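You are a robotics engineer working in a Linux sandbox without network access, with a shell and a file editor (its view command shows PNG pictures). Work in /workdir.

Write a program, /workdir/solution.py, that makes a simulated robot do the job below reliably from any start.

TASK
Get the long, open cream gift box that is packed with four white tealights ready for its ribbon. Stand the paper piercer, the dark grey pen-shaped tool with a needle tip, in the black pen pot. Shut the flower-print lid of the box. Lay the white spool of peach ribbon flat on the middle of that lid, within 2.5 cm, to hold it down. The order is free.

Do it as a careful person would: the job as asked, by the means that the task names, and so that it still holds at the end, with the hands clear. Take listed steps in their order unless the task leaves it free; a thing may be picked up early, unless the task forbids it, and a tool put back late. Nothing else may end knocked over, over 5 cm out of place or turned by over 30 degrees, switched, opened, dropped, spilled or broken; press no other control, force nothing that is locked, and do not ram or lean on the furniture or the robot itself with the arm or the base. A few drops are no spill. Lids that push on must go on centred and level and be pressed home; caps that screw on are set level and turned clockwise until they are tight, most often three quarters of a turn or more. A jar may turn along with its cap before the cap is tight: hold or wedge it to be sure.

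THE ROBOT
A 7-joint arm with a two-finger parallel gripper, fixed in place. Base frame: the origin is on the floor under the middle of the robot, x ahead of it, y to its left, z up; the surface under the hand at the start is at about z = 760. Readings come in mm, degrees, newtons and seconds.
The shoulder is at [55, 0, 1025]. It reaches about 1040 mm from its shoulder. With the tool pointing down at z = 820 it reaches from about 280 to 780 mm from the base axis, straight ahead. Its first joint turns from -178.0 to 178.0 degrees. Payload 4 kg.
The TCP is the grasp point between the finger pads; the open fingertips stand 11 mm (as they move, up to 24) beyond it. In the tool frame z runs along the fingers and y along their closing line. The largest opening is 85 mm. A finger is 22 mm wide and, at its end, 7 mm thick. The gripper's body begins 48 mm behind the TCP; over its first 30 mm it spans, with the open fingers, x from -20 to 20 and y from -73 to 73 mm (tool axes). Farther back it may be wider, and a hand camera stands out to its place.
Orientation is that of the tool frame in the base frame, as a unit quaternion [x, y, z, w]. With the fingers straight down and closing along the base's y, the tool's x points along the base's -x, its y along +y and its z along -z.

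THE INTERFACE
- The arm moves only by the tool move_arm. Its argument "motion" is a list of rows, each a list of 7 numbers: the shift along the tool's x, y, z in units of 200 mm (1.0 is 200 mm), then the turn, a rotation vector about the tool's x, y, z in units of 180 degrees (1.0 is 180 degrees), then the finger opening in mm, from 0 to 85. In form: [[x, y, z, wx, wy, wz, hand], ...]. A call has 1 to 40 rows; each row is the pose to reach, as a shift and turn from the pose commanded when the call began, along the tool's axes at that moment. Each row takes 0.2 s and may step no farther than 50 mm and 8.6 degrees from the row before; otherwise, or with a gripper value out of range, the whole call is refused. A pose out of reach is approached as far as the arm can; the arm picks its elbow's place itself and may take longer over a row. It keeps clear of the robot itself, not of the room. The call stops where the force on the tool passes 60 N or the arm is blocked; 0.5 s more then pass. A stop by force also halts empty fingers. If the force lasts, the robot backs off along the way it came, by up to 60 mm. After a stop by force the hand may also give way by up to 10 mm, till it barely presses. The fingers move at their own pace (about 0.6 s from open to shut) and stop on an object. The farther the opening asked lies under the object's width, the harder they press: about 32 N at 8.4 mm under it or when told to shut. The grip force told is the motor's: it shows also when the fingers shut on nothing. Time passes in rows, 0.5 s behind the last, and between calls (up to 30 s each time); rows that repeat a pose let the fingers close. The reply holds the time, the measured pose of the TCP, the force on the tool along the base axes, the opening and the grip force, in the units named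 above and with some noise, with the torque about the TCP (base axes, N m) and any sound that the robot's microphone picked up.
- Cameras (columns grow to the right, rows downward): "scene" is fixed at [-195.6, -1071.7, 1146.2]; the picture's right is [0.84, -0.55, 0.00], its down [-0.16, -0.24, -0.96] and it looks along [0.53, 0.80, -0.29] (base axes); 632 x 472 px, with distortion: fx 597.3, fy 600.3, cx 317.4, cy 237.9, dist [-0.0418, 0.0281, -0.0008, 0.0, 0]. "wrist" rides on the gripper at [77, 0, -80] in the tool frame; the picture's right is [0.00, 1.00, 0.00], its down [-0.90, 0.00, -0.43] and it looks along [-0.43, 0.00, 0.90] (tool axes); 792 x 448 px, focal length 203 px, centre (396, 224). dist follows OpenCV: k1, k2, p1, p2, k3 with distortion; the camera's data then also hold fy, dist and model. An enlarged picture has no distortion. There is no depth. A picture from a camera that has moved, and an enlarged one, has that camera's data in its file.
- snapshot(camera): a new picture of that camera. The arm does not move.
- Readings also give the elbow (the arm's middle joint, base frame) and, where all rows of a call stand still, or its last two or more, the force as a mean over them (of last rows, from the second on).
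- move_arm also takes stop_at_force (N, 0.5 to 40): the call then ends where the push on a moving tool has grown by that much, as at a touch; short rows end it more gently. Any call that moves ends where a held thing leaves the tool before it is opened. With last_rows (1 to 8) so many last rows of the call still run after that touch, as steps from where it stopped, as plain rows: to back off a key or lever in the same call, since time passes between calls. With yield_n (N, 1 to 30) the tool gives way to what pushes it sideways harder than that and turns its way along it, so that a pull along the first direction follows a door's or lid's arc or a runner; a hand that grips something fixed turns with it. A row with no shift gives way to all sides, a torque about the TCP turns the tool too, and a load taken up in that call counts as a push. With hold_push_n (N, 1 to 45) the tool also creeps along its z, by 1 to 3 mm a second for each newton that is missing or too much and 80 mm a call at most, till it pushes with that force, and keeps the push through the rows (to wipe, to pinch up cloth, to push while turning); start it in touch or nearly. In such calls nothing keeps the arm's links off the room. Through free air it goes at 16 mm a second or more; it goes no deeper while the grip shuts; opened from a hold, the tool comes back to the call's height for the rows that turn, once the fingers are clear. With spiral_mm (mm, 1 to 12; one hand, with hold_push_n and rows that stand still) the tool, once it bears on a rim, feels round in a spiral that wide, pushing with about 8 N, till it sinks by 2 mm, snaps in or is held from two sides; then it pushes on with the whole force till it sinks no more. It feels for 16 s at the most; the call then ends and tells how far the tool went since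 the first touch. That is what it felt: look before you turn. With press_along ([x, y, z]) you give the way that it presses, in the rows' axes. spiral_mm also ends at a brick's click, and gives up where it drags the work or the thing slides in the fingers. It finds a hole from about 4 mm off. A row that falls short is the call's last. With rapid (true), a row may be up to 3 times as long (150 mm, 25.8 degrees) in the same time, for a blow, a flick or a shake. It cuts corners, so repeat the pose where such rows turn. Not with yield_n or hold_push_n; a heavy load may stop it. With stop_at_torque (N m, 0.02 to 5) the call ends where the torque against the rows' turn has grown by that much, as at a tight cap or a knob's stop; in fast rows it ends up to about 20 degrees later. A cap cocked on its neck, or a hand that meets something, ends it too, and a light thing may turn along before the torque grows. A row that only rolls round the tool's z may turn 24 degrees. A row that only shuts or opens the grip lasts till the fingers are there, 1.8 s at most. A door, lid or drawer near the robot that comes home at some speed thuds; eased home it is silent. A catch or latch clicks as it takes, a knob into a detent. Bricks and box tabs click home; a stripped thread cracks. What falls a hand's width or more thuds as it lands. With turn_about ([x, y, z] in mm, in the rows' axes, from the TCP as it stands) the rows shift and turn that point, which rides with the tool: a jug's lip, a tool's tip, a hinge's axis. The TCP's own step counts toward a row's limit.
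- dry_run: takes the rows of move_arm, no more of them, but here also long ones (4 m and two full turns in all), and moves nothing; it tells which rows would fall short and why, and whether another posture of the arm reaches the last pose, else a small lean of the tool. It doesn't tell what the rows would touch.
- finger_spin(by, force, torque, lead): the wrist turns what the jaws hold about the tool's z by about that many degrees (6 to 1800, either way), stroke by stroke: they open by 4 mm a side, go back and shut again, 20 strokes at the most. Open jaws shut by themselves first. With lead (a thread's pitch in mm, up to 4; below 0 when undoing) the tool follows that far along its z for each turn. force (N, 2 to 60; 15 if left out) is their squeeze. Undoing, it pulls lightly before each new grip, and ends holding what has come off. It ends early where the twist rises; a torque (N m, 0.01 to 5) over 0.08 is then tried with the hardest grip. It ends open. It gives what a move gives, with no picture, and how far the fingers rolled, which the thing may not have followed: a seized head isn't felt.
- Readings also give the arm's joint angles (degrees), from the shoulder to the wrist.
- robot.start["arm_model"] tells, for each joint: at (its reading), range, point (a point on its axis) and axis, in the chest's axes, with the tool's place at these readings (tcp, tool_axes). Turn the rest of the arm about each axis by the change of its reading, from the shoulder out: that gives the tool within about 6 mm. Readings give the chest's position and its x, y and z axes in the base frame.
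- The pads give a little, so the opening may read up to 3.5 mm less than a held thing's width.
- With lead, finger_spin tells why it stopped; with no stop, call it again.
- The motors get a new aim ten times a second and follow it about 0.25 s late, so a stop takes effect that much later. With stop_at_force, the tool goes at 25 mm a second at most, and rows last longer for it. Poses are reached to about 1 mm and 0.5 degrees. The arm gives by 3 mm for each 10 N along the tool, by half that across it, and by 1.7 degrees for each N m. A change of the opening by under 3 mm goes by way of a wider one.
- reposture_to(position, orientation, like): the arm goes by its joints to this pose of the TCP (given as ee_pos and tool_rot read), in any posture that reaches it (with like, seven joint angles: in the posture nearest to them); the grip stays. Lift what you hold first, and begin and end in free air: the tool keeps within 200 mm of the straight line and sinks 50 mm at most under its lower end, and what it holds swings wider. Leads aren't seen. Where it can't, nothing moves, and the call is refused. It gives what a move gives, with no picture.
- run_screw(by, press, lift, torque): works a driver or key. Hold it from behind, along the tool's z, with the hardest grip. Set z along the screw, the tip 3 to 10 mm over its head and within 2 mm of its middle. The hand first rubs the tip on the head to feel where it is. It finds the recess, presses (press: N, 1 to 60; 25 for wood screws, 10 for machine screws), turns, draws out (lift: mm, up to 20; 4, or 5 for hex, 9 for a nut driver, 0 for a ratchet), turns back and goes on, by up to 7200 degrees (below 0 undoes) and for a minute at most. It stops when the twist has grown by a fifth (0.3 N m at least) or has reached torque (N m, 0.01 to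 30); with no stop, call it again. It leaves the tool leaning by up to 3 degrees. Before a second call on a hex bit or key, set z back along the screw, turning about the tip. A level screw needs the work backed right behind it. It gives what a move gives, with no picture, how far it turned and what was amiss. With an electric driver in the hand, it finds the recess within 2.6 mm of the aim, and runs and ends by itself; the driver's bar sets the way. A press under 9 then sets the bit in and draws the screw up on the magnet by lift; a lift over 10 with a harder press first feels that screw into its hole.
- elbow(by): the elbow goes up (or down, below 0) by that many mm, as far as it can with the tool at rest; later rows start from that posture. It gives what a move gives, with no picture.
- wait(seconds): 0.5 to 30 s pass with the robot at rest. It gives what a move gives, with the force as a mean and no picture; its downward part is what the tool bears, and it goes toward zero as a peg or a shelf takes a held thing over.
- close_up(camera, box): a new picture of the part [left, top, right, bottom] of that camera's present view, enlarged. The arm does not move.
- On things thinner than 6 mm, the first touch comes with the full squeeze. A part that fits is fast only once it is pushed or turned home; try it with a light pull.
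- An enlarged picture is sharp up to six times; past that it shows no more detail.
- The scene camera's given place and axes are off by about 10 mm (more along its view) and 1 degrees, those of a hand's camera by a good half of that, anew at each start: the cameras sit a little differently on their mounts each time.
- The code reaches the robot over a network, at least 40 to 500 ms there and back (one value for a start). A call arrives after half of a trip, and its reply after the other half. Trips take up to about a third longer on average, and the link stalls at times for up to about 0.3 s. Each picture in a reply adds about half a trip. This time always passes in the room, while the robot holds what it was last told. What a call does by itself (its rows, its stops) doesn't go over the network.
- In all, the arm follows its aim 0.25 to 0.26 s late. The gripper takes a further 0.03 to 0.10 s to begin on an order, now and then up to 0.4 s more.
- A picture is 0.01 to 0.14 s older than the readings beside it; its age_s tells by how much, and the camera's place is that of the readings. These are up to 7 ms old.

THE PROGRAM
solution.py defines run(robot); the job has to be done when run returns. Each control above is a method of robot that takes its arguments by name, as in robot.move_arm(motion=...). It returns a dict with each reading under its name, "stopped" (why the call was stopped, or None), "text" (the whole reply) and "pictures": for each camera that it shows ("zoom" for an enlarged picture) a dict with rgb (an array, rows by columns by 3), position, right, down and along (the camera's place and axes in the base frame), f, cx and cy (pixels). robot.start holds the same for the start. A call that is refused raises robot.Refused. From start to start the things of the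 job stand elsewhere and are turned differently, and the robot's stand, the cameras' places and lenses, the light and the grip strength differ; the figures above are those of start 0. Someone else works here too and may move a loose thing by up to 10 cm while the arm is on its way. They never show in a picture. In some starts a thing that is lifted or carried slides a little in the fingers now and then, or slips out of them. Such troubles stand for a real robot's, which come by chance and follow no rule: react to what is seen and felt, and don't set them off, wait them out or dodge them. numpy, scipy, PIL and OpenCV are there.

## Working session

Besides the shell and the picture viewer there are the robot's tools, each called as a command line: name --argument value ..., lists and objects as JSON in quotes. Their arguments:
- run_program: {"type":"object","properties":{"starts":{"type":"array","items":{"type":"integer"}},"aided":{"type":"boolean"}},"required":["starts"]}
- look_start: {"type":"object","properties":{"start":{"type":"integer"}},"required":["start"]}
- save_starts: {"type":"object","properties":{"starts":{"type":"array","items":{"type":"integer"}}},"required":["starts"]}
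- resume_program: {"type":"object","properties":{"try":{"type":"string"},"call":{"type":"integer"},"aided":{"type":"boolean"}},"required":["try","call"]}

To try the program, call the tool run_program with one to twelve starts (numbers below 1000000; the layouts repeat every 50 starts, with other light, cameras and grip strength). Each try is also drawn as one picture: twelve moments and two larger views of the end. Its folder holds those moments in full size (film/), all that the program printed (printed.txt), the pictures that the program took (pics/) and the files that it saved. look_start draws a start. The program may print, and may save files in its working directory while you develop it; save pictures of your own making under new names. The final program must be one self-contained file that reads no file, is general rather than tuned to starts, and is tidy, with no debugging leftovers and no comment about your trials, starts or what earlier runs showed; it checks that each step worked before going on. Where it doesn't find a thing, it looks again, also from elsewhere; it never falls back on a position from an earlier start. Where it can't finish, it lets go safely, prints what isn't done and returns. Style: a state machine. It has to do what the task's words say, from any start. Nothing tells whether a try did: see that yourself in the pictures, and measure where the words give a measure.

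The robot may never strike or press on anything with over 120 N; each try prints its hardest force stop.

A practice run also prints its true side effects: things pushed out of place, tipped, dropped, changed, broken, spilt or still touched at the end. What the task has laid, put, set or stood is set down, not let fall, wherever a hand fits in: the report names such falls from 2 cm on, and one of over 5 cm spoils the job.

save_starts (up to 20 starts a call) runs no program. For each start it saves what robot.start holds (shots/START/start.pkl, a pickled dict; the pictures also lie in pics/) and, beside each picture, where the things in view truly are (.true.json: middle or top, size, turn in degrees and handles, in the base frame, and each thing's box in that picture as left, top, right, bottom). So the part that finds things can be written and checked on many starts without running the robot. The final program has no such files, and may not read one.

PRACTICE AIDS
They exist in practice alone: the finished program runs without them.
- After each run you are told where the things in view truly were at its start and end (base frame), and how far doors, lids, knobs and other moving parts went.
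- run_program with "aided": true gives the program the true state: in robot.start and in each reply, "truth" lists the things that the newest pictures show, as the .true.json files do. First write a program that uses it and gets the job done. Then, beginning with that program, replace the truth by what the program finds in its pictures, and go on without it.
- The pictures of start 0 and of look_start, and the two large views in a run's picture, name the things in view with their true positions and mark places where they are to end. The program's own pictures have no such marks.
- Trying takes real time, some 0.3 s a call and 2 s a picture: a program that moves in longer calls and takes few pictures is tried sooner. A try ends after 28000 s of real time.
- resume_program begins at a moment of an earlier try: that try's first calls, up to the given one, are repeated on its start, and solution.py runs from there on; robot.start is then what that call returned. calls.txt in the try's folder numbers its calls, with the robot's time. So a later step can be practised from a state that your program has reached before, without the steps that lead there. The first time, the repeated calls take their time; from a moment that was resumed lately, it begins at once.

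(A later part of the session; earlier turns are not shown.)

run_program --starts '[0,1,2,5,6,9,10,12,16,20,27,29]' --aided true

```text
start 0: the program ran to its end; ended at 263 s after 144 calls; force stops 0; side effects: none; picture: runs/009_start0/film.png
truly, at the start (base frame, mm): paper piercer middle [401.0, -635.0, 770.0], turned -109.0 degrees; pen pot top [132.0, -406.0, 764.0], turned 58.0 degrees; flowered gift box lid middle [396.0, -547.0, 806.0], turned to 110.0 degrees (shut 0.0, open 135.0); peach ribbon spool middle [562.0, -467.0, 766.0], turned 44.0 degrees; pen middle [103.0, -404.0, 835.0], turned -7.0 degrees; pencil middle [117.0, -378.0, 849.0], turned -62.0 degrees; pencil middle [147.0, -434.0, 849.0], turned 120.0 degrees; marker pen middle [121.0, -419.0, 831.0], turned 164.0 degrees; pen middle [147.0, -383.0, 835.0], turned -121.0 degrees; pen middle [160.0, -406.0, 835.0], turned 177.0 degrees; pen pot middle [132.0, -406.0, 809.0], turned 58.0 degrees
truly, at the end (base frame, mm): paper piercer middle [91.0, -597.0, 765.0], turned 171.0 degrees; pen pot top [132.0, -406.0, 764.0], turned 58.0 degrees; flowered gift box lid middle [372.0, -531.0, 784.0], turned to -0.0 degrees (shut 0.0, open 135.0); peach ribbon spool middle [374.0, -532.0, 791.0], turned 43.0 degrees; ribbon middle [375.0, -533.0, 791.0], its own corners [[385.0, -565.0, 796.0], [385.0, -565.0, 787.0], [410.0, -527.0, 787.0], [411.0, -527.0, 796.0]], 14% lying open; flowered gift box middle [374.0, -533.0, 774.0], turned -124.0 degrees; pencil middle [147.0, -434.0, 849.0], turned 120.0 degrees; pen middle [160.0, -406.0, 835.0], turned 177.0 degrees; pen middle [147.0, -383.0, 835.0], turned -120.0 degrees; grid pad middle [369.0, -649.0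, 762.0], turned -135.0 degrees; marker pen middle [121.0, -419.0, 831.0], turned 164.0 degrees; pen pot middle [132.0, -406.0, 809.0], turned 58.0 degrees; pencil middle [117.0, -378.0, 849.0], turned -62.0 degrees; pen middle [103.0, -404.0, 835.0], turned -7.0 degrees; bone folder middle [264.0, -697.0, 768.0], turned 167.0 degrees; finished gift middle [392.0, -734.0, 782.0], turned -177.0 degrees
truly, parts that move: flowered gift box lid turns from 0 (shut) to 135 (open) degrees: 110 at the start, -0 to 110 on the way, -0 at the end; green gift box lid turns from 0 (shut) to 135 (open) degrees: -0 at the start, -0 to -0 on the way, -0 at the end
plan 2.8 (60, 250, 10) [ 2 -2  9]
lost at lift
lost in carry 0.0
lost in carry 0.0
spool descent touched 2.902449216959212
spool width 82.7 82.7
touch True 2.7999999999999545
spool off [-0.4 -0.2  6. ] 0

start 1: the program ran to its end; ended at 199 s after 117 calls; force stops 0; side effects: none; picture: runs/009_start1/film.png
truly, at the start (base frame, mm): paper piercer middle [365.0, -670.0, 770.0], turned -109.0 degrees; pen pot top [91.0, -441.0, 764.0], turned 13.0 degrees; flowered gift box lid middle [361.0, -583.0, 806.0], turned to 110.0 degrees (shut 0.0, open 135.0); peach ribbon spool middle [496.0, -478.0, 766.0], turned 38.0 degrees; chipboard tag middle [541.0, -329.0, 761.0], turned -127.0 degrees; score board middle [710.0, -209.0, 767.0], turned -135.0 degrees; chipboard tag middle [601.0, -375.0, 761.0], turned -141.0 degrees
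truly, at the end (base frame, mm): paper piercer middle [107.0, -434.0, 830.0], turned 21.0 degrees; pen pot top [91.0, -441.0, 764.0], turned 12.0 degrees; flowered gift box lid middle [337.0, -566.0, 784.0], turned to -0.0 degrees (shut 0.0, open 135.0); peach ribbon spool middle [339.0, -568.0, 791.0], turned 38.0 degrees; ribbon middle [341.0, -569.0, 791.0], its own corners [[348.0, -602.0, 796.0], [348.0, -602.0, 787.0], [377.0, -566.0, 787.0], [377.0, -567.0, 796.0]], 14% lying open; flowered gift box middle [339.0, -568.0, 774.0], turned -124.0 degrees; pen middle [111.0, -461.0, 835.0], turned 131.0 degrees; pen middle [119.0, -435.0, 834.0], turned -164.0 degrees; pencil middle [82.0, -471.0, 849.0], turned 76.0 degrees; grid pad middle [334.0, -684.0, 762.0], turned -135.0 degrees; pencil middle [100.0, -410.0, 849.0], turned -105.0 degrees; pen pot middle [91.0, -441.0, 809.0], turned 12.0 degrees; marker pen middle [75.0, -442.0, 831.0], turned 119.0 degrees; pen middle [73.0, -419.0, 835.0], turned -53.0 degrees; bone folder middle [228.0, -732.0, 768.0], turned 167.0 degrees; finished gift middle [357.0, -770.0, 782.0], turned -177.0 degrees
truly, parts that move: flowered gift box lid turns from 0 (shut) to 135 (open) degrees: 110 at the start, -0 to 110 on the way, -0 at the end; green gift box lid turns from 0 (shut) to 135 (open) degrees: -0 at the start, -0 to -0 on the way, -0 at the end
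plan 2.0 (50, 10, -5) [2 2 4]
touched True needle height 19.113598935174537
piercer [107.0, -434.0, 830.0] 99 pens moved
spool descent touched 2.9209057396068374
spool width 82.7 82.7
touch True 1.2500000000001137
spool off [ 0.6 -0.2  6. ] 0

start 2: the program ran to its end; ended at 208 s after 132 calls; force stops 0; side effects: none; picture: runs/009_start2/film.png
truly, at the start (base frame, mm): paper piercer middle [782.0, -266.0, 770.0], turned -64.0 degrees; pen pot top [497.0, -639.0, 764.0], turned 78.0 degrees; flowered gift box lid middle [717.0, -207.0, 806.0], turned to 110.0 degrees (shut 0.0, open 135.0); peach ribbon spool middle [884.0, -129.0, 771.0], turned 180.0 degrees; chipboard tag middle [665.0, 100.0, 761.0], turned -82.0 degrees; chipboard tag middle [740.0, 110.0, 761.0], turned -96.0 degrees; score board middle [700.0, 304.0, 767.0], turned -90.0 degrees; tealight middle [680.0, -156.0, 773.0], turned -90.0 degrees; chipboard tag middle [815.0, 90.0, 761.0], turned -78.0 degrees
truly, at the end (base frame, mm): paper piercer middle [497.0, -623.0, 830.0], turned 82.0 degrees; pen pot top [497.0, -639.0, 764.0], turned 78.0 degrees; flowered gift box lid middle [689.0, -213.0, 784.0], turned to -0.0 degrees (shut 0.0, open 135.0); peach ribbon spool middle [692.0, -213.0, 791.0], turned -180.0 degrees; ribbon middle [693.0, -212.0, 791.0], its own corners [[707.0, -182.0, 796.0], [707.0, -182.0, 787.0], [662.0, -192.0, 787.0], [662.0, -192.0, 796.0]], 14% lying open; flowered gift box middle [691.0, -212.0, 774.0], turned -79.0 degrees; grid pad middle [770.0, -298.0, 762.0], turned -90.0 degrees; bone folder middle [729.0, -407.0, 768.0], turned -148.0 degrees; finished gift middle [846.0, -342.0, 782.0], turned -132.0 degrees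; bead pot lid middle [860.0, -43.0, 784.0], turned -90.0 degrees; bead pot middle [863.0, -43.0, 773.0], turned -90.0 degrees; tape runner middle [835.0, -478.0, 773.0], turned 6.0 degrees; chipboard tag middle [665.0, 100.0, 761.0], turned -82.0 degrees; chipboard tag middle [740.0, 110.0, 761.0], turned -96.0 degrees; chipboard tag middle [815.0, 90.0, 761.0], turned -78.0 degrees; pen middle [503.0, -612.0, 834.0], turned -98.0 degrees
truly, parts that move: flowered gift box lid turns from 0 (shut) to 135 (open) degrees: 110 at the start, -0 to 110 on the way, -0 at the end; green gift box lid turns from 0 (shut) to 135 (open) degrees: -0 at the start, -0 to -0 on the way, -0 at the end
plan 1.8 (50, 70, -5) [-4  2  4]
slipped in shift 0.0
touched True needle height 17.416337741801613
piercer [497.0, -623.0, 830.0] 99 pens moved
spool width 82.8 82.8
touch True 1.1252799220419547
spool off [ 1.6 -1.2  6. ] 0

start 5: the program ran to its end; ended at 235 s after 117 calls; force stops 0; side effects: grid pad was pushed out of place; picture: runs/009_start5/film.png
truly, at the start (base frame, mm): paper piercer middle [362.0, -594.0, 772.0], turned -108.0 degrees; pen pot top [128.0, -496.0, 764.0], turned 135.0 degrees; flowered gift box lid middle [356.0, -507.0, 807.0], turned to 112.9 degrees (shut 0.0, open 135.0); peach ribbon spool middle [551.0, -630.0, 766.0], turned 139.0 degrees; pencil middle [159.0, -487.0, 849.0], turned -163.0 degrees; pen middle [135.0, -468.0, 835.0], turned -105.0 degrees; pen middle [109.0, -475.0, 835.0], turned -43.0 degrees; tealight middle [366.0, -445.0, 774.0], turned -135.0 degrees; marker pen middle [138.0, -509.0, 831.0], turned -119.0 degrees; tealight middle [345.0, -477.0, 774.0], turned -67.0 degrees; pencil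 middle [97.0, -504.0, 849.0], turned 16.0 degrees; flowered gift box middle [333.0, -492.0, 775.0], turned -123.0 degrees; pen middle [120.0, -523.0, 835.0], turned 71.0 degrees; tealight middle [324.0, -509.0, 774.0], turned 0.0 degrees; pen pot middle [128.0, -496.0, 809.0], turned 135.0 degrees; tealight middle [303.0, -540.0, 774.0], turned 67.0 degrees
truly, at the end (base frame, mm): paper piercer middle [103.0, -486.0, 819.0], turned -102.0 degrees; pen pot top [110.0, -485.0, 764.0], turned 124.0 degrees; flowered gift box lid middle [255.0, -471.0, 784.0], turned to -0.0 degrees (shut 0.0, open 135.0); peach ribbon spool middle [348.0, -509.0, 771.0], turned 140.0 degrees; flowered gift box middle [257.0, -473.0, 774.0], turned -122.0 degrees; ribbon middle [348.0, -506.0, 775.0], its own corners [[379.0, -494.0, 776.0], [379.0, -494.0, 767.0], [338.0, -473.0, 767.0], [339.0, -474.0, 776.0]], 20% lying open; pencil middle [133.0, -467.0, 846.0], turned -101.0 degrees; marker pen middle [121.0, -473.0, 829.0], turned -99.0 degrees; pen middle [116.0, -493.0, 824.0], turned -171.0 degrees; pen middle [107.0, -458.0, 833.0], turned -42.0 degrees; grid pad middle [258.0, -589.0, 762.0], turned -132.0 degrees; pen middle [93.0, -462.0, 835.0], turned -33.0 degrees; pen pot middle [110.0, -485.0, 809.0], turned 124.0 degrees; pencil middle [89.0, -498.0, 840.0], turned 89.0 degrees; finished gift middle [283.0, -671.0, 782.0], turned -172.0 degrees; bone folder middle [156.0, -642.0, 768.0], turned 170.0 degrees
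truly, parts that move: flowered gift box lid turns from 0 (shut) to 135 (open) degrees: 112.9 at the start, -0 to 112.9 on the way, -0 at the end; green gift box lid turns from 0 (shut) to 135 (open) degrees: -0 at the start, -0 to -0 on the way, -0 at the end
plan 2.3 (50, 190, -5) [-10  -4   4]
touched False needle height 0.21928537675876214
piercer [109.0, -501.0, 830.0] 98 pens moved
spool descent touched 6.196681612327552
spool width 82.7 82.7
touch True 6.7000000000000455
spool off [ 14.7 -17.  -15. ] 0

start 6: the program ran to its end; ended at 228 s after 116 calls; force stops 0; side effects: none; picture: runs/009_start6/film.png
truly, at the start (base frame, mm): paper piercer middle [330.0, -635.0, 770.0], turned -109.0 degrees; pen pot top [120.0, -371.0, 764.0], turned -140.0 degrees; flowered gift box lid middle [325.0, -547.0, 806.0], turned to 110.0 degrees (shut 0.0, open 135.0); peach ribbon spool middle [453.0, -579.0, 771.0], turned -45.0 degrees; pen middle [97.0, -389.0, 835.0], turned 42.0 degrees; pen middle [92.0, -362.0, 835.0], turned -20.0 degrees; pencil middle [125.0, -403.0, 849.0], turned 101.0 degrees; pencil middle [114.0, -340.0, 849.0], turned -78.0 degrees; pen middle [146.0, -382.0, 835.0], turned 156.0 degrees; marker pen middle [134.0, -362.0, 831.0], turned -34.0 degrees; pen pot middle [120.0, -371.0, 809.0], turned -140.0 degrees; tealight middle [271.0, -579.0, 773.0], turned 66.0 degrees; bone folder middle [193.0, -697.0, 768.0], turned 167.0 degrees; tealight middle [293.0, -548.0, 773.0], turned -1.0 degrees; flowered gift box middle [304.0, -532.0, 774.0], turned -124.0 degrees; tealight middle [314.0, -517.0, 773.0], turned -68.0 degrees
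truly, at the end (base frame, mm): paper piercer middle [116.0, -373.0, 819.0], turned -105.0 degrees; pen pot top [120.0, -371.0, 764.0], turned -140.0 degrees; flowered gift box lid middle [302.0, -531.0, 784.0], turned to -0.0 degrees (shut 0.0, open 135.0); peach ribbon spool middle [304.0, -533.0, 791.0], turned -45.0 degrees; ribbon middle [303.0, -535.0, 791.0], its own corners [[271.0, -545.0, 796.0], [271.0, -545.0, 787.0], [310.0, -569.0, 787.0], [310.0, -570.0, 796.0]], 15% lying open; flowered gift box middle [304.0, -533.0, 774.0], turned -124.0 degrees; pencil middle [125.0, -403.0, 849.0], turned 100.0 degrees; pen middle [146.0, -382.0, 835.0], turned 155.0 degrees; marker pen middle [134.0, -362.0, 831.0], turned -34.0 degrees; pen middle [98.0, -389.0, 834.0], turned 44.0 degrees; pencil middle [114.0, -340.0, 849.0], turned -80.0 degrees; pen pot middle [120.0, -371.0, 809.0], turned -140.0 degrees; pen middle [92.0, -363.0, 834.0], turned -22.0 degrees; grid pad middle [298.0, -649.0, 762.0], turned -135.0 degrees; bone folder middle [193.0, -697.0, 768.0], turned 167.0 degrees; finished gift middle [321.0, -734.0, 782.0], turned -177.0 degrees
truly, parts that move: flowered gift box lid turns from 0 (shut) to 135 (open) degrees: 110 at the start, -0 to 110 on the way, -0 at the end; green gift box lid turns from 0 (shut) to 135 (open) degrees: -0 at the start, -0 to -0 on the way, -0 at the end
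plan 3.2 (60, 50, 10) [-2  2  9]
touched False needle height 5.003533314840865
piercer [116.0, -373.0, 819.0] 63 pens moved
spool width 82.3 82.3
touch True 0.9024492169590985
spool off [ 0.6 -1.2  6. ] 0

start 9: the program did not end by itself; ended at 74 s after 41 calls; force stops 0; side effects: none; picture: runs/009_start9/film.png
truly, at the start (base frame, mm): paper piercer middle [730.0, -265.0, 771.0], turned -63.0 degrees; pen pot top [463.0, -578.0, 764.0], turned -168.0 degrees; flowered gift box lid middle [665.0, -207.0, 806.0], turned to 110.7 degrees (shut 0.0, open 135.0); peach ribbon spool middle [892.0, -187.0, 766.0], turned 2.0 degrees; tealight middle [636.0, -193.0, 773.0], turned -23.0 degrees; tealight middle [643.0, -230.0, 773.0], turned 44.0 degrees; flowered gift box middle [639.0, -212.0, 775.0], turned -79.0 degrees; tealight middle [629.0, -156.0, 773.0], turned -90.0 degrees; tealight middle [650.0, -268.0, 773.0], turned 111.0 degrees; grid pad middle [719.0, -297.0, 763.0], turned -90.0 degrees; pencil middle [472.0, -548.0, 849.0], turned -106.0 degrees; bone folder middle [678.0, -406.0, 768.0], turned -148.0 degrees; pen middle [443.0, -557.0, 835.0], turned -48.0 degrees; marker pen middle [480.0, -577.0, 831.0], turned -62.0 degrees; pen middle [435.0, -583.0, 835.0], turned 14.0 degrees; finished gift middle [795.0, -341.0, 782.0], turned -131.0 degrees
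truly, at the end (base frame, mm): paper piercer middle [730.0, -265.0, 771.0], turned -63.0 degrees; flowered gift box lid middle [637.0, -212.0, 784.0], turned to -0.0 degrees (shut 0.0, open 135.0); peach ribbon spool middle [892.0, -187.0, 766.0], turned 3.0 degrees; pen middle [435.0, -583.0, 835.0], turned 14.0 degrees; pen middle [443.0, -557.0, 835.0], turned -48.0 degrees; pencil middle [453.0, -608.0, 849.0], turned 73.0 degrees; pencil middle [472.0, -548.0, 849.0], turned -106.0 degrees; pen middle [481.0, -600.0, 835.0], turned 128.0 degrees; marker pen middle [480.0, -577.0, 831.0], turned -62.0 degrees; pen pot middle [463.0, -578.0, 809.0], turned -168.0 degrees; peach paper sheet middle [645.0, -700.0, 760.0], its own corners [[567.0, -598.0, 761.0], [575.0, -808.0, 760.0], [723.0, -802.0, 760.0], [715.0, -592.0, 760.0]], 100% lying open
truly, parts that move: flowered gift box lid turns from 0 (shut) to 135 (open) degrees: 110.7 at the start, -0 to 110.7 on the way, -0 at the end

start 10: the program ran to its end; ended at 213 s after 116 calls; force stops 0; side effects: none; picture: runs/009_start10/film.png
truly, at the start (base frame, mm): paper piercer middle [365.0, -671.0, 770.0], turned -109.0 degrees; pen pot top [110.0, -576.0, 764.0], turned -70.0 degrees; flowered gift box lid middle [361.0, -583.0, 806.0], turned to 110.0 degrees (shut 0.0, open 135.0); peach ribbon spool middle [477.0, -697.0, 771.0], turned -131.0 degrees; pen middle [129.0, -555.0, 835.0], turned -134.0 degrees; pencil middle [142.0, -581.0, 849.0], turned 171.0 degrees; pencil middle [79.0, -570.0, 849.0], turned -8.0 degrees; marker pen middle [107.0, -559.0, 831.0], turned 36.0 degrees; pen middle [119.0, -602.0, 835.0], turned 112.0 degrees; pen middle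 [93.0, -598.0, 835.0], turned 50.0 degrees; pen pot middle [110.0, -576.0, 809.0], turned -70.0 degrees; tealight middle [371.0, -521.0, 773.0], turned -135.0 degrees; tealight middle [350.0, -552.0, 773.0], turned -68.0 degrees; flowered gift box middle [339.0, -568.0, 774.0], turned -124.0 degrees; tealight middle [328.0, -583.0, 773.0], turned -1.0 degrees; tealight middle [307.0, -615.0, 773.0], turned 66.0 degrees
truly, at the end (base frame, mm): paper piercer middle [126.0, -589.0, 827.0], turned -36.0 degrees; pen pot top [110.0, -576.0, 764.0], turned -70.0 degrees; flowered gift box lid middle [337.0, -567.0, 784.0], turned to -0.0 degrees (shut 0.0, open 135.0); peach ribbon spool middle [338.0, -567.0, 791.0], turned -132.0 degrees; ribbon middle [337.0, -567.0, 791.0], its own corners [[324.0, -536.0, 796.0], [324.0, -536.0, 787.0], [302.0, -576.0, 787.0], [301.0, -576.0, 796.0]], 14% lying open; flowered gift box middle [339.0, -568.0, 774.0], turned -124.0 degrees; pencil middle [142.0, -581.0, 849.0], turned 171.0 degrees; pen middle [129.0, -555.0, 835.0], turned -134.0 degrees; pen middle [120.0, -602.0, 834.0], turned 119.0 degrees; marker pen middle [107.0, -559.0, 831.0], turned 36.0 degrees; pen pot middle [110.0, -576.0, 809.0], turned -70.0 degrees; pen middle [93.0, -598.0, 835.0], turned 50.0 degrees; pencil middle [79.0, -570.0, 849.0], turned -8.0 degrees; grid pad middle [334.0, -685.0, 762.0], turned -135.0 degrees; bone folder middle [228.0, -732.0, 768.0], turned 167.0 degrees; finished gift middle [357.0, -770.0, 782.0], turned -177.0 degrees
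truly, parts that move: flowered gift box lid turns from 0 (shut) to 135 (open) degrees: 110 at the start, -0 to 110 on the way, -0 at the end; green gift box lid turns from 0 (shut) to 135 (open) degrees: -0 at the start, -0 to -0 on the way, -0 at the end
plan 3.8 (60, 120, 10) [-2  0 14]
touched False needle height 10.1246180563694
piercer [126.0, -589.0, 827.0] 73 pens moved
spool width 82.4 82.4
touch True 1.4966816123276203
spool off [-0.4  0.8  6. ] 0

start 12: the program ran to its end; ended at 180 s after 116 calls; force stops 0; side effects: none; picture: runs/009_start12/film.png
truly, at the start (base frame, mm): paper piercer middle [365.0, -671.0, 770.0], turned -109.0 degrees; pen pot top [-16.0, -560.0, 764.0], turned -154.0 degrees; flowered gift box lid middle [361.0, -583.0, 806.0], turned to 110.0 degrees (shut 0.0, open 135.0); peach ribbon spool middle [467.0, -622.0, 771.0], turned -135.0 degrees; chipboard tag middle [541.0, -329.0, 761.0], turned -127.0 degrees; tealight middle [371.0, -521.0, 773.0], turned -135.0 degrees; tealight middle [350.0, -552.0, 773.0], turned -68.0 degrees; flowered gift box middle [339.0, -568.0, 774.0], turned -124.0 degrees; chipboard tag middle [601.0, -375.0, 761.0], turned -141.0 degrees; tealight middle [328.0, -583.0, 773.0], turned -1.0 degrees; tealight middle [307.0, -615.0, 773.0], turned 66.0 degrees; chipboard tag middle [640.0, -442.0, 761.0], turned -123.0 degrees
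truly, at the end (base frame, mm): paper piercer middle [-28.0, -551.0, 829.0], turned 141.0 degrees; pen pot top [-16.0, -560.0, 764.0], turned -154.0 degrees; flowered gift box lid middle [337.0, -567.0, 784.0], turned to -0.0 degrees (shut 0.0, open 135.0); peach ribbon spool middle [340.0, -569.0, 791.0], turned -134.0 degrees; ribbon middle [338.0, -568.0, 791.0], its own corners [[327.0, -537.0, 796.0], [327.0, -537.0, 787.0], [303.0, -577.0, 787.0], [303.0, -576.0, 796.0]], 14% lying open; flowered gift box middle [339.0, -568.0, 774.0], turned -124.0 degrees; grid pad middle [334.0, -685.0, 762.0], turned -135.0 degrees; bone folder middle [228.0, -732.0, 768.0], turned 167.0 degrees; finished gift middle [357.0, -770.0, 782.0], turned -177.0 degrees; pen middle [7.0, -576.0, 835.0], turned 141.0 degrees; marker pen middle [0.0, -555.0, 831.0], turned -47.0 degrees; pencil middle [-14.0, -528.0, 849.0], turned -94.0 degrees; pencil middle [-18.0, -592.0, 849.0], turned 84.0 degrees; pen pot middle [-16.0, -560.0, 809.0], turned -154.0 degrees; bead pot lid middle [578.0, -567.0, 784.0], turned -135.0 degrees; pen middle [-39.0, -546.0, 834.0], turned -31.0 degrees
truly, parts that move: flowered gift box lid turns from 0 (shut) to 135 (open) degrees: 110 at the start, -0 to 110 on the way, -0 at the end; green gift box lid turns from 0 (shut) to 135 (open) degrees: -0 at the start, -0 to -0 on the way, -0 at the end
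plan 2.0 (50, 150, -5) [0 2 4]
touched True needle height 15.364358893776739
piercer [-28.0, -551.0, 829.0] 101 pens moved
spool width 82.3 82.3
touch True 0.07149599818160368
spool off [ 1.6 -1.2  6. ] 0

start 16: the program ran to its end; ended at 204 s after 117 calls; force stops 0; side effects: none; picture: runs/009_start16/film.png
truly, at the start (base frame, mm): paper piercer middle [401.0, -635.0, 770.0], turned -109.0 degrees; pen pot top [31.0, -677.0, 764.0], turned 155.0 degrees; flowered gift box lid middle [396.0, -547.0, 806.0], turned to 110.0 degrees (shut 0.0, open 135.0); peach ribbon spool middle [557.0, -612.0, 771.0], turned 138.0 degrees; pen middle [27.0, -648.0, 835.0], turned -85.0 degrees; pencil middle [56.0, -658.0, 849.0], turned -143.0 degrees; pen middle [5.0, -664.0, 835.0], turned -23.0 degrees; pencil middle [5.0, -695.0, 849.0], turned 36.0 degrees; marker pen middle [45.0, -686.0, 831.0], turned -98.0 degrees; pen middle [32.0, -705.0, 835.0], turned 91.0 degrees; pen pot middle [31.0, -677.0, 809.0], turned 155.0 degrees; bone folder middle [264.0, -697.0, 768.0], turned 167.0 degrees; tealight middle [342.0, -579.0, 773.0], turned 66.0 degrees; tealight middle [364.0, -548.0, 773.0], turned -1.0 degrees; flowered gift box middle [374.0, -532.0, 774.0], turned -124.0 degrees; tealight middle [385.0, -517.0, 773.0], turned -68.0 degrees
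truly, at the end (base frame, mm): paper piercer middle [17.0, -673.0, 829.0], turned 154.0 degrees; pen pot top [30.0, -677.0, 764.0], turned 155.0 degrees; flowered gift box lid middle [372.0, -531.0, 784.0], turned to -0.0 degrees (shut 0.0, open 135.0); peach ribbon spool middle [374.0, -531.0, 791.0], turned 138.0 degrees; ribbon middle [374.0, -530.0, 791.0], its own corners [[405.0, -517.0, 796.0], [405.0, -517.0, 787.0], [365.0, -495.0, 787.0], [366.0, -494.0, 796.0]], 14% lying open; flowered gift box middle [374.0, -533.0, 774.0], turned -124.0 degrees; grid pad middle [369.0, -649.0, 762.0], turned -135.0 degrees; bone folder middle [264.0, -697.0, 768.0], turned 167.0 degrees; finished gift middle [392.0, -734.0, 782.0], turned -177.0 degrees; pencil middle [56.0, -658.0, 849.0], turned -142.0 degrees; bead pot lid middle [613.0, -532.0, 784.0], turned -135.0 degrees; pen middle [27.0, -648.0, 835.0], turned -88.0 degrees; bead pot middle [615.0, -534.0, 773.0], turned -135.0 degrees; marker pen middle [45.0, -686.0, 831.0], turned -98.0 degrees; tape runner middle [288.0, -822.0, 773.0], turned -39.0 degrees; pen pot middle [30.0, -677.0, 809.0], turned 155.0 degrees
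truly, parts that move: flowered gift box lid turns from 0 (shut) to 135 (open) degrees: 110 at the start, -0 to 110 on the way, -0 at the end; green gift box lid turns from 0 (shut) to 135 (open) degrees: -0 at the start, -0 to -0 on the way, -0 at the end
plan 1.9 (50, 150, -5) [ 2 -4  4]
touched True needle height 10.735933296505323
piercer [17.0, -673.0, 829.0] 103 pens moved
spool width 82.6 82.6
touch True -0.20331838767242516
spool off [-0.4  0.8  6. ] 0

start 20: the program ran to its end; ended at 194 s after 117 calls; force stops 0; side effects: none; picture: runs/009_start20/film.png
truly, at the start (base frame, mm): paper piercer middle [401.0, -635.0, 770.0], turned -109.0 degrees; pen pot top [125.0, -441.0, 764.0], turned -53.0 degrees; flowered gift box lid middle [396.0, -547.0, 806.0], turned to 110.0 degrees (shut 0.0, open 135.0); peach ribbon spool middle [487.0, -551.0, 771.0], turned 45.0 degrees; pencil middle [156.0, -437.0, 849.0], turned -173.0 degrees; pen middle [137.0, -416.0, 835.0], turned -118.0 degrees; pen middle [141.0, -464.0, 835.0], turned 128.0 degrees; tealight middle [406.0, -485.0, 773.0], turned -135.0 degrees; marker pen middle [116.0, -427.0, 831.0], turned 53.0 degrees; tealight middle [385.0, -517.0, 773.0], turned -68.0 degrees; pencil middle [93.0, -445.0, 849.0], turned 9.0 degrees; pen middle [114.0, -468.0, 835.0], turned 66.0 degrees; pen pot middle [125.0, -441.0, 809.0], turned -53.0 degrees; flowered gift box middle [374.0, -532.0, 774.0], turned -124.0 degrees; tealight middle [364.0, -548.0, 773.0], turned -1.0 degrees; tealight middle [342.0, -579.0, 773.0], turned 66.0 degrees
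truly, at the end (base frame, mm): paper piercer middle [145.0, -436.0, 830.0], turned 0.0 degrees; pen pot top [125.0, -441.0, 764.0], turned -53.0 degrees; flowered gift box lid middle [373.0, -531.0, 784.0], turned to -0.0 degrees (shut 0.0, open 135.0); peach ribbon spool middle [375.0, -533.0, 791.0], turned 47.0 degrees; ribbon middle [377.0, -534.0, 791.0], its own corners [[388.0, -564.0, 796.0], [388.0, -564.0, 787.0], [412.0, -525.0, 787.0], [412.0, -525.0, 796.0]], 15% lying open; flowered gift box middle [375.0, -533.0, 774.0], turned -124.0 degrees; pencil middle [156.0, -437.0, 849.0], turned -173.0 degrees; pen middle [141.0, -464.0, 835.0], turned 129.0 degrees; pen middle [137.0, -416.0, 835.0], turned -118.0 degrees; pen middle [114.0, -468.0, 835.0], turned 66.0 degrees; grid pad middle [369.0, -649.0, 762.0], turned -135.0 degrees; marker pen middle [116.0, -427.0, 831.0], turned 53.0 degrees; pen pot middle [125.0, -441.0, 809.0], turned -53.0 degrees; pencil middle [93.0, -445.0, 849.0], turned 9.0 degrees; bone folder middle [264.0, -697.0, 768.0], turned 167.0 degrees; finished gift middle [392.0, -734.0, 782.0], turned -177.0 degrees
truly, parts that move: flowered gift box lid turns from 0 (shut) to 135 (open) degrees: 110 at the start, -0 to 110 on the way, -0 at the end; green gift box lid turns from 0 (shut) to 135 (open) degrees: -0 at the start, -0 to -0 on the way, -0 at the end
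plan 2.3 (50, 0, -5) [10  4  4]
touched False needle height 0.6232864919805934
piercer [145.0, -436.0, 830.0] 98 pens moved
spool width 82.4 82.4
touch True 3.7024492169591667
spool off [ 0.6 -1.2  6. ] 0

start 27: the program ran to its end; ended at 201 s after 116 calls; force stops 0; side effects: none; picture: runs/009_start27/film.png
truly, at the start (base frame, mm): paper piercer middle [732.0, -266.0, 770.0], turned -64.0 degrees; pen pot top [334.0, -388.0, 764.0], turned 167.0 degrees; flowered gift box lid middle [667.0, -207.0, 806.0], turned to 110.0 degrees (shut 0.0, open 135.0); peach ribbon spool middle [832.0, -124.0, 771.0], turned 177.0 degrees; tealight middle [630.0, -156.0, 773.0], turned -90.0 degrees; chipboard tag middle [615.0, 100.0, 761.0], turned -82.0 degrees; tealight middle [637.0, -193.0, 773.0], turned -23.0 degrees; flowered gift box middle [641.0, -212.0, 774.0], turned -79.0 degrees; tealight middle [645.0, -231.0, 773.0], turned 44.0 degrees; chipboard tag middle [690.0, 110.0, 761.0], turned -96.0 degrees; tealight middle [652.0, -268.0, 773.0], turned 111.0 degrees; pencil middle [355.0, -364.0, 849.0], turned -130.0 degrees; bead pot lid middle [810.0, -43.0, 784.0], turned -90.0 degrees; chipboard tag middle [765.0, 90.0, 761.0], turned -78.0 degrees; bead pot middle [813.0, -43.0, 773.0], turned -90.0 degrees; pen middle [324.0, -361.0, 835.0], turned -72.0 degrees
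truly, at the end (base frame, mm): paper piercer middle [322.0, -405.0, 830.0], turned -135.0 degrees; pen pot top [334.0, -388.0, 764.0], turned 167.0 degrees; flowered gift box lid middle [639.0, -213.0, 784.0], turned to -0.0 degrees (shut 0.0, open 135.0); peach ribbon spool middle [640.0, -212.0, 791.0], turned 177.0 degrees; ribbon middle [640.0, -210.0, 791.0], its own corners [[656.0, -181.0, 796.0], [656.0, -181.0, 787.0], [611.0, -189.0, 787.0], [611.0, -188.0, 796.0]], 14% lying open; flowered gift box middle [641.0, -212.0, 774.0], turned -79.0 degrees; grid pad middle [720.0, -298.0, 762.0], turned -90.0 degrees; bone folder middle [679.0, -407.0, 768.0], turned -148.0 degrees; pencil middle [355.0, -364.0, 849.0], turned -130.0 degrees; finished gift middle [796.0, -342.0, 782.0], turned -132.0 degrees; pen middle [324.0, -361.0, 835.0], turned -72.0 degrees; marker pen middle [350.0, -394.0, 831.0], turned -86.0 degrees; pen middle [342.0, -415.0, 835.0], turned 103.0 degrees; pen pot middle [334.0, -388.0, 809.0], turned 167.0 degrees; pen middle [307.0, -381.0, 835.0], turned -10.0 degrees; pencil middle [312.0, -412.0, 849.0], turned 48.0 degrees
truly, parts that move: flowered gift box lid turns from 0 (shut) to 135 (open) degrees: 110 at the start, -0 to 110 on the way, -0 at the end
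plan 2.4 (50, 220, -5) [ -4 -10   4]
touched False needle height 0.05380753355075285
piercer [322.0, -405.0, 830.0] 98 pens moved
spool width 82.2 82.2
touch True 0.5966816123275294
spool off [-0.4 -0.2  6. ] 0

start 29: the program ran to its end; ended at 205 s after 116 calls; force stops 0; side effects: none; picture: runs/009_start29/film.png
truly, at the start (base frame, mm): paper piercer middle [365.0, -600.0, 770.0], turned -109.0 degrees; pen pot top [131.0, -346.0, 764.0], turned 51.0 degrees; flowered gift box lid middle [361.0, -512.0, 806.0], turned to 110.0 degrees (shut 0.0, open 135.0); peach ribbon spool middle [530.0, -569.0, 771.0], turned 134.0 degrees; chipboard tag middle [541.0, -258.0, 761.0], turned -127.0 degrees; chipboard tag middle [601.0, -304.0, 761.0], turned -141.0 degrees; tealight middle [371.0, -450.0, 773.0], turned -135.0 degrees; chipboard tag middle [640.0, -371.0, 761.0], turned -123.0 degrees; pen middle [159.0, -349.0, 835.0], turned 171.0 degrees; pen middle [149.0, -325.0, 835.0], turned -127.0 degrees; score board middle [710.0, -138.0, 767.0], turned -135.0 degrees; tealight middle [350.0, -481.0, 773.0], turned -68.0 degrees; pencil middle [143.0, -375.0, 849.0], turned 113.0 degrees; pencil middle [119.0, -316.0, 849.0], turned -68.0 degrees; bead pot lid middle [578.0, -496.0, 784.0], turned -135.0 degrees; flowered gift box middle [339.0, -497.0, 774.0], turned -124.0 degrees
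truly, at the end (base frame, mm): paper piercer middle [144.0, -350.0, 830.0], turned -3.0 degrees; pen pot top [134.0, -346.0, 764.0], turned 51.0 degrees; flowered gift box lid middle [337.0, -496.0, 784.0], turned to -0.0 degrees (shut 0.0, open 135.0); peach ribbon spool middle [339.0, -496.0, 791.0], turned 134.0 degrees; ribbon middle [340.0, -494.0, 791.0], its own corners [[372.0, -485.0, 796.0], [372.0, -485.0, 787.0], [333.0, -460.0, 787.0], [333.0, -459.0, 796.0]], 14% lying open; flowered gift box middle [339.0, -497.0, 774.0], turned -124.0 degrees; pencil middle [142.0, -376.0, 849.0], turned 98.0 degrees; pen middle [158.0, -349.0, 833.0], turned -177.0 degrees; marker pen middle [122.0, -358.0, 831.0], turned 158.0 degrees; pen middle [139.0, -320.0, 834.0], turned -57.0 degrees; grid pad middle [334.0, -614.0, 762.0], turned -135.0 degrees; pencil middle [125.0, -316.0, 849.0], turned -81.0 degrees; pen pot middle [134.0, -346.0, 809.0], turned 51.0 degrees; pen middle [114.0, -326.0, 833.0], turned -94.0 degrees; bone folder middle [228.0, -661.0, 768.0], turned 167.0 degrees; finished gift middle [357.0, -699.0, 782.0], turned -177.0 degrees
truly, parts that move: flowered gift box lid turns from 0 (shut) to 135 (open) degrees: 110 at the start, -0 to 110 on the way, -0 at the end; green gift box lid turns from 0 (shut) to 135 (open) degrees: -0 at the start, -0 to -0 on the way, -0 at the end
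plan 2.3 (60, 0, -5) [ 8 -4  4]
touched True needle height 12.004491491350564
piercer [144.0, -350.0, 830.0] 97 pens moved
spool width 82.2 82.2
touch True 1.1714959981816264
spool off [0.6 0.8 6. ] 0
```

```bash
cd /workdir; ls runs; tail -5 runs/009_start9/printed.txt; echo ---; sed -n '/-- piercer/,/-- spool/p' runs/009_start0/trace.txt | cut -c1-210 | grep -v "^[0-9]* pic piercer"
```

```text
002_start1
004_start3
005_start3
006_start3
007_start2
007_start27
007_start4
007_start5
008_start3
008_start4
009_start0
009_start1
009_start10
009_start12
009_start16
009_start2
009_start20
009_start27
009_start29
009_start5
009_start6
009_start9
---
-- piercer
42 move 24 t 90.6 [354.4, -551.1, 854.6] F [-0.9, -0.3, 0.6] w 85.1 0.0 [-52, 39, 16, 96, -27, 22, 23]
44 move 4 t 92.6 [403.2, -566.5, 868.6] F [-0.5, -0.1, 0.6] w 85.1 0.1 [-49, 52, 22, 61, -20, 63, 12]
46 move 3 t 94.5 [341.8, -600.1, 869.8] F [0.9, 0.0, 0.0] w 85.1 0.0 [-55, 52, 23, 61, -21, 63, 12]
48 move 7 t 97.2 [398.1, -645.2, 839.4] F [0.6, 0.6, -0.7] w 23.7 0.1 [-55, 71, 32, 24, -27, 85, -42]
-- hover1
49 pic hover1 paper piercer [401.0, -635.0, 770.0] -109.0 0 peach ribbon spool [562.0, -467.0, 766.0] 44.0 0
50 move 2 t 98.8 [398.2, -645.4, 799.3] F [-0.1, -0.3, 0.5] w 23.7 0.1 [-55, 73, 32, 28, -27, 80, -41]
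51 move 6 t 100.9 [397.6, -645.4, 789.8] F [-0.2, 1.3, 0.1] w 23.7 0.4 [-54, 73, 32, 29, -27, 78, -40] stopped in row 6: the force on the tool changed by as much as was asked; the commanded p
52 move 3 t 102.5 [397.4, -645.6, 790.1] F [-0.6, -0.3, 1.1] w 10.2 31.7 [-54, 73, 32, 29, -27, 78, -40]
stage 3.9798941259764793 100 -590 0
53 move 2 t 104.1 [397.5, -645.1, 830.2] F [0.0, 0.5, -0.4] w 10.2 31.6 [-55, 71, 32, 25, -27, 83, -41]
-- carry1
54 pic carry1 paper piercer [401.0, -635.0, 810.0] -109.0 0 peach ribbon spool [562.0, -467.0, 766.0] 44.0 0
55 move 16 t 108.5 [97.4, -589.9, 829.2] F [-0.4, 0.5, 0.8] w 10.2 0.1 [-62, 56, 45, 72, -34, 66, -73]
56 pic carry1 paper piercer [119.0, -590.0, 809.0] 180.0 5 peach ribbon spool [562.0, -467.0, 766.0] 44.0 0
57 move 2 t 110.2 [96.7, -589.5, 792.7] F [-0.5, -0.1, 0.0] w 10.2 31.7 [-63, 58, 44, 74, -36, 62, -72]
58 move 6 t 111.9 [97.3, -589.7, 787.8] F [-0.1, 1.1, 0.0] w 10.2 31.8 [-63, 59, 44, 74, -36, 62, -72] stopped in row 5: the force on the tool changed by as much as was asked; the commanded p
59 move 3 t 113.5 [97.3, -589.7, 787.7] F [0.4, 0.1, 0.1] w 24.3 0.0 [-63, 59, 44, 74, -36, 62, -72]
60 move 3 t 115.1 [96.6, -590.7, 847.1] F [0.1, 0.2, 0.6] w 24.3 0.1 [-62, 54, 46, 71, -33, 68, -73]
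61 pic carry1 paper piercer [118.0, -590.0, 765.0] 180.0 0 peach ribbon spool [562.0, -467.0, 766.0] 44.0 0
-- piercer
62 move 35 t 123.5 [55.5, -527.1, 858.8] F [0.6, 0.4, 0.5] w 85.2 0.0 [-98, 41, 1, 85, -17, 57, 104]
64 move 5 t 125.8 [78.6, -564.8, 880.9] F [0.4, -0.4, -0.6] w 85.2 0.1 [-79, 44, 15, 72, -7, 66, 72]
66 move 14 t 129.8 [101.4, -530.1, 872.1] F [-0.4, -1.7, 0.2] w 85.2 0.1 [-64, 42, 37, 86, -27, 59, -1]
68 move 30 t 137.1 [52.8, -591.0, 822.1] F [0.3, 0.1, 0.2] w 24.3 0.0 [-120, 72, -12, 54, -42, 86, 129]
-- hover2
69 pic hover2 paper piercer [118.0, -590.0, 765.0] 180.0 0 peach ribbon spool [562.0, -467.0, 766.0] 44.0 0
70 move 2 t 138.8 [52.0, -590.4, 789.3] F [0.5, -0.4, -0.9] w 24.3 0.1 [-120, 75, -12, 54, -42, 85, 131]
71 move 6 t 140.8 [52.1, -589.9, 781.4] F [0.1, -1.2, 1.7] w 24.3 0.5 [-120, 76, -12, 53, -41, 84, 131] stopped in row 6: the force on the tool changed by as much as was asked; the commanded p
72 move 3 t 142.3 [52.0, -590.0, 781.5] F [0.4, -1.1, 0.4] w 9.7 31.6 [-120, 76, -12, 53, -41, 84, 131]
-- held0
73 pic held0 paper piercer [118.0, -590.0, 765.0] -180.0 0 peach ribbon spool [562.0, -467.0, 766.0] 44.0 0
74 move 2 t 144.0 [51.4, -589.3, 811.4] F [0.7, -1.1, -0.2] w 6.2 2.1 [-120, 73, -12, 55, -41, 85, 130]
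-- held1
75 pic held1 paper piercer [115.0, -589.0, 765.0] -180.0 0 peach ribbon spool [562.0, -467.0, 766.0] 44.0 0
-- piercer
76 move 8 t 146.9 [53.0, -525.2, 858.4] F [-0.2, 0.5, -0.8] w 85.1 0.1 [-95, 40, 6, 86, -22, 57, 108]
78 move 5 t 149.3 [77.4, -563.4, 880.8] F [0.0, 0.5, 0.2] w 85.1 0.0 [-76, 44, 20, 73, -11, 66, 74]
80 move 14 t 153.4 [100.0, -528.4, 871.9] F [-0.3, 0.3, 0.1] w 85.1 0.0 [-62, 43, 41, 87, -30, 60, 1]
82 move 30 t 160.7 [50.4, -589.7, 821.3] F [1.1, -0.4, 0.7] w 24.4 0.2 [-117, 71, -5, 55, -47, 88, 131]
-- hover2
83 pic hover2 paper piercer [115.0, -589.0, 765.0] -180.0 0 peach ribbon spool [562.0, -467.0, 766.0] 44.0 0
84 move 2 t 162.3 [49.5, -588.4, 789.7] F [0.6, 0.5, -0.1] w 24.4 0.1 [-118, 74, -5, 54, -47, 87, 133]
85 move 6 t 164.4 [49.1, -589.0, 781.4] F [0.1, -0.2, 0.7] w 24.4 0.0 [-118, 75, -5, 54, -47, 87, 134] stopped in row 6: the force on the tool changed by as much as was asked; the commanded p
86 move 3 t 166.3 [49.0, -589.0, 781.5] F [0.2, 0.3, -0.1] w 9.7 31.2 [-118, 75, -5, 54, -47, 87, 134]
-- held0
87 pic held0 paper piercer [115.0, -589.0, 765.0] 180.0 0 peach ribbon spool [562.0, -467.0, 766.0] 44.0 0
88 move 2 t 168.0 [48.5, -587.9, 810.4] F [0.4, 1.1, -0.8] w 9.7 32.1 [-118, 72, -6, 55, -47, 88, 132]
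-- held1
89 pic held1 paper piercer [115.0, -588.0, 795.0] 180.0 0 peach ribbon spool [562.0, -467.0, 766.0] 44.0 0
hover pulled [0. 0. 0.]
90 move 5 t 170.7 [49.0, -588.6, 941.1] F [0.0, -0.2, -0.5] w 0.0 22.7 [-118, 61, -7, 54, -47, 95, 123] stopped in row 5: the held thing left the tool; the commanded pose is now the measured o
-- held2
91 pic held2 paper piercer [99.0, -596.0, 765.0] 172.0 90 peach ribbon spool [562.0, -467.0, 766.0] 44.0 0
expected [ 115.2 -588.7  923.9]
92 move 4 t 173.1 [48.5, -588.2, 1071.0] F [0.2, 0.4, 0.1] w 85.0 0.2 [-118, 54, -8, 45, -49, 104, 109]
93 repo 0 t 179.5 [51.4, -450.0, 1070.4] F [0.2, -0.1, 0.4] w 85.0 0.1 [-88, 12, 4, 89, -1, 69, 2]
94 move 5 t 181.3 [133.9, -421.1, 1156.6] F [1.0, 1.0, 0.4] w 85.0 0.0 [-81, 0, 0, 91, 0, 68, 1]
95 pic held2 paper piercer [99.0, -596.0, 765.0] 172.0 90 peach ribbon spool [562.0, -467.0, 766.0] 44.0 0
-- piercer
96 move 16 t 185.8 [39.1, -530.7, 858.6] F [0.5, -0.9, 1.2] w 85.0 0.0 [-104, 41, -5, 84, -13, 56, 101]
98 move 16 t 190.3 [103.1, -535.3, 871.5] F [0.3, 0.3, -0.1] w 85.0 0.2 [-78, 39, 13, 85, -11, 56, 32]
100 move 7 t 193.1 [85.3, -535.6, 872.7] F [0.4, -0.3, 0.6] w 85.0 0.0 [-71, 40, 27, 85, -20, 57, -8]
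102 move 29 t 200.2 [34.2, -587.1, 821.1] F [-0.2, -0.2, 0.2] w 23.9 0.0 [-130, 71, -27, 64, -32, 73, 124]
-- hover2
103 pic hover2 paper piercer [99.0, -596.0, 765.0] 172.0 90 peach ribbon spool [562.0, -467.0, 766.0] 44.0 0
104 move 2 t 201.8 [33.9, -587.4, 789.5] F [-0.3, 1.2, 0.2] w 23.9 0.1 [-129, 74, -27, 63, -32, 72, 126]
105 move 6 t 203.8 [32.8, -586.8, 781.2] F [-0.5, 0.0, 0.9] w 23.9 0.1 [-130, 75, -26, 62, -32, 71, 126] stopped in row 6: the force on the tool changed by as much as was asked; the commanded p
106 move 3 t 205.6 [32.8, -586.7, 781.4] F [-0.7, 0.4, -0.4] w 9.6 31.4 [-130, 75, -26, 63, -32, 71, 126]
-- held0
107 pic held0 paper piercer [99.0, -596.0, 765.0] 171.0 90 peach ribbon spool [562.0, -467.0, 766.0] 44.0 0
108 move 2 t 207.2 [33.1, -586.5, 811.4] F [0.2, 0.3, 0.4] w 9.6 31.8 [-130, 72, -27, 64, -32, 72, 125]
-- held1
109 pic held1 paper piercer [99.0, -597.0, 795.0] 171.0 90 peach ribbon spool [562.0, -467.0, 766.0] 44.0 0
hover pulled [0. 0. 0.]
110 move 5 t 209.8 [32.3, -586.2, 942.1] F [-0.7, -0.5, 0.6] w 0.0 24.7 [-130, 60, -28, 63, -33, 80, 116] stopped in row 5: the held thing left the tool; the commanded pose is now the measured o
-- held2
111 pic held2 paper piercer [91.0, -597.0, 765.0] 171.0 90 peach ribbon spool [562.0, -467.0, 766.0] 44.0 0
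expected [  97.7 -595.5  924.4]
112 move 4 t 211.9 [33.6, -585.4, 1069.5] F [0.4, -0.2, -0.7] w 85.1 0.1 [-130, 52, -30, 55, -35, 90, 104]
113 repo 0 t 218.1 [39.1, -448.9, 1070.2] F [0.0, 1.0, -0.5] w 85.1 0.1 [-94, 12, -1, 89, 0, 69, 0]
114 move 5 t 219.9 [133.8, -421.4, 1157.3] F [0.5, 0.5, -0.6] w 85.1 0.1 [-86, 0, -6, 90, 0, 68, 1]
115 pic held2 paper piercer [91.0, -597.0, 765.0] 171.0 90 peach ribbon spool [562.0, -467.0, 766.0] 44.0 0
116 move 14 t 224.0 [462.4, -375.2, 1000.9] F [-0.6, -0.2, -0.6] w 85.1 0.1 [-55, 26, -19, 85, 11, 56, -8]
117 pic held2 paper piercer [91.0, -597.0, 765.0] 171.0 90 peach ribbon spool [562.0, -467.0, 766.0] 44.0 0
-- spool
```

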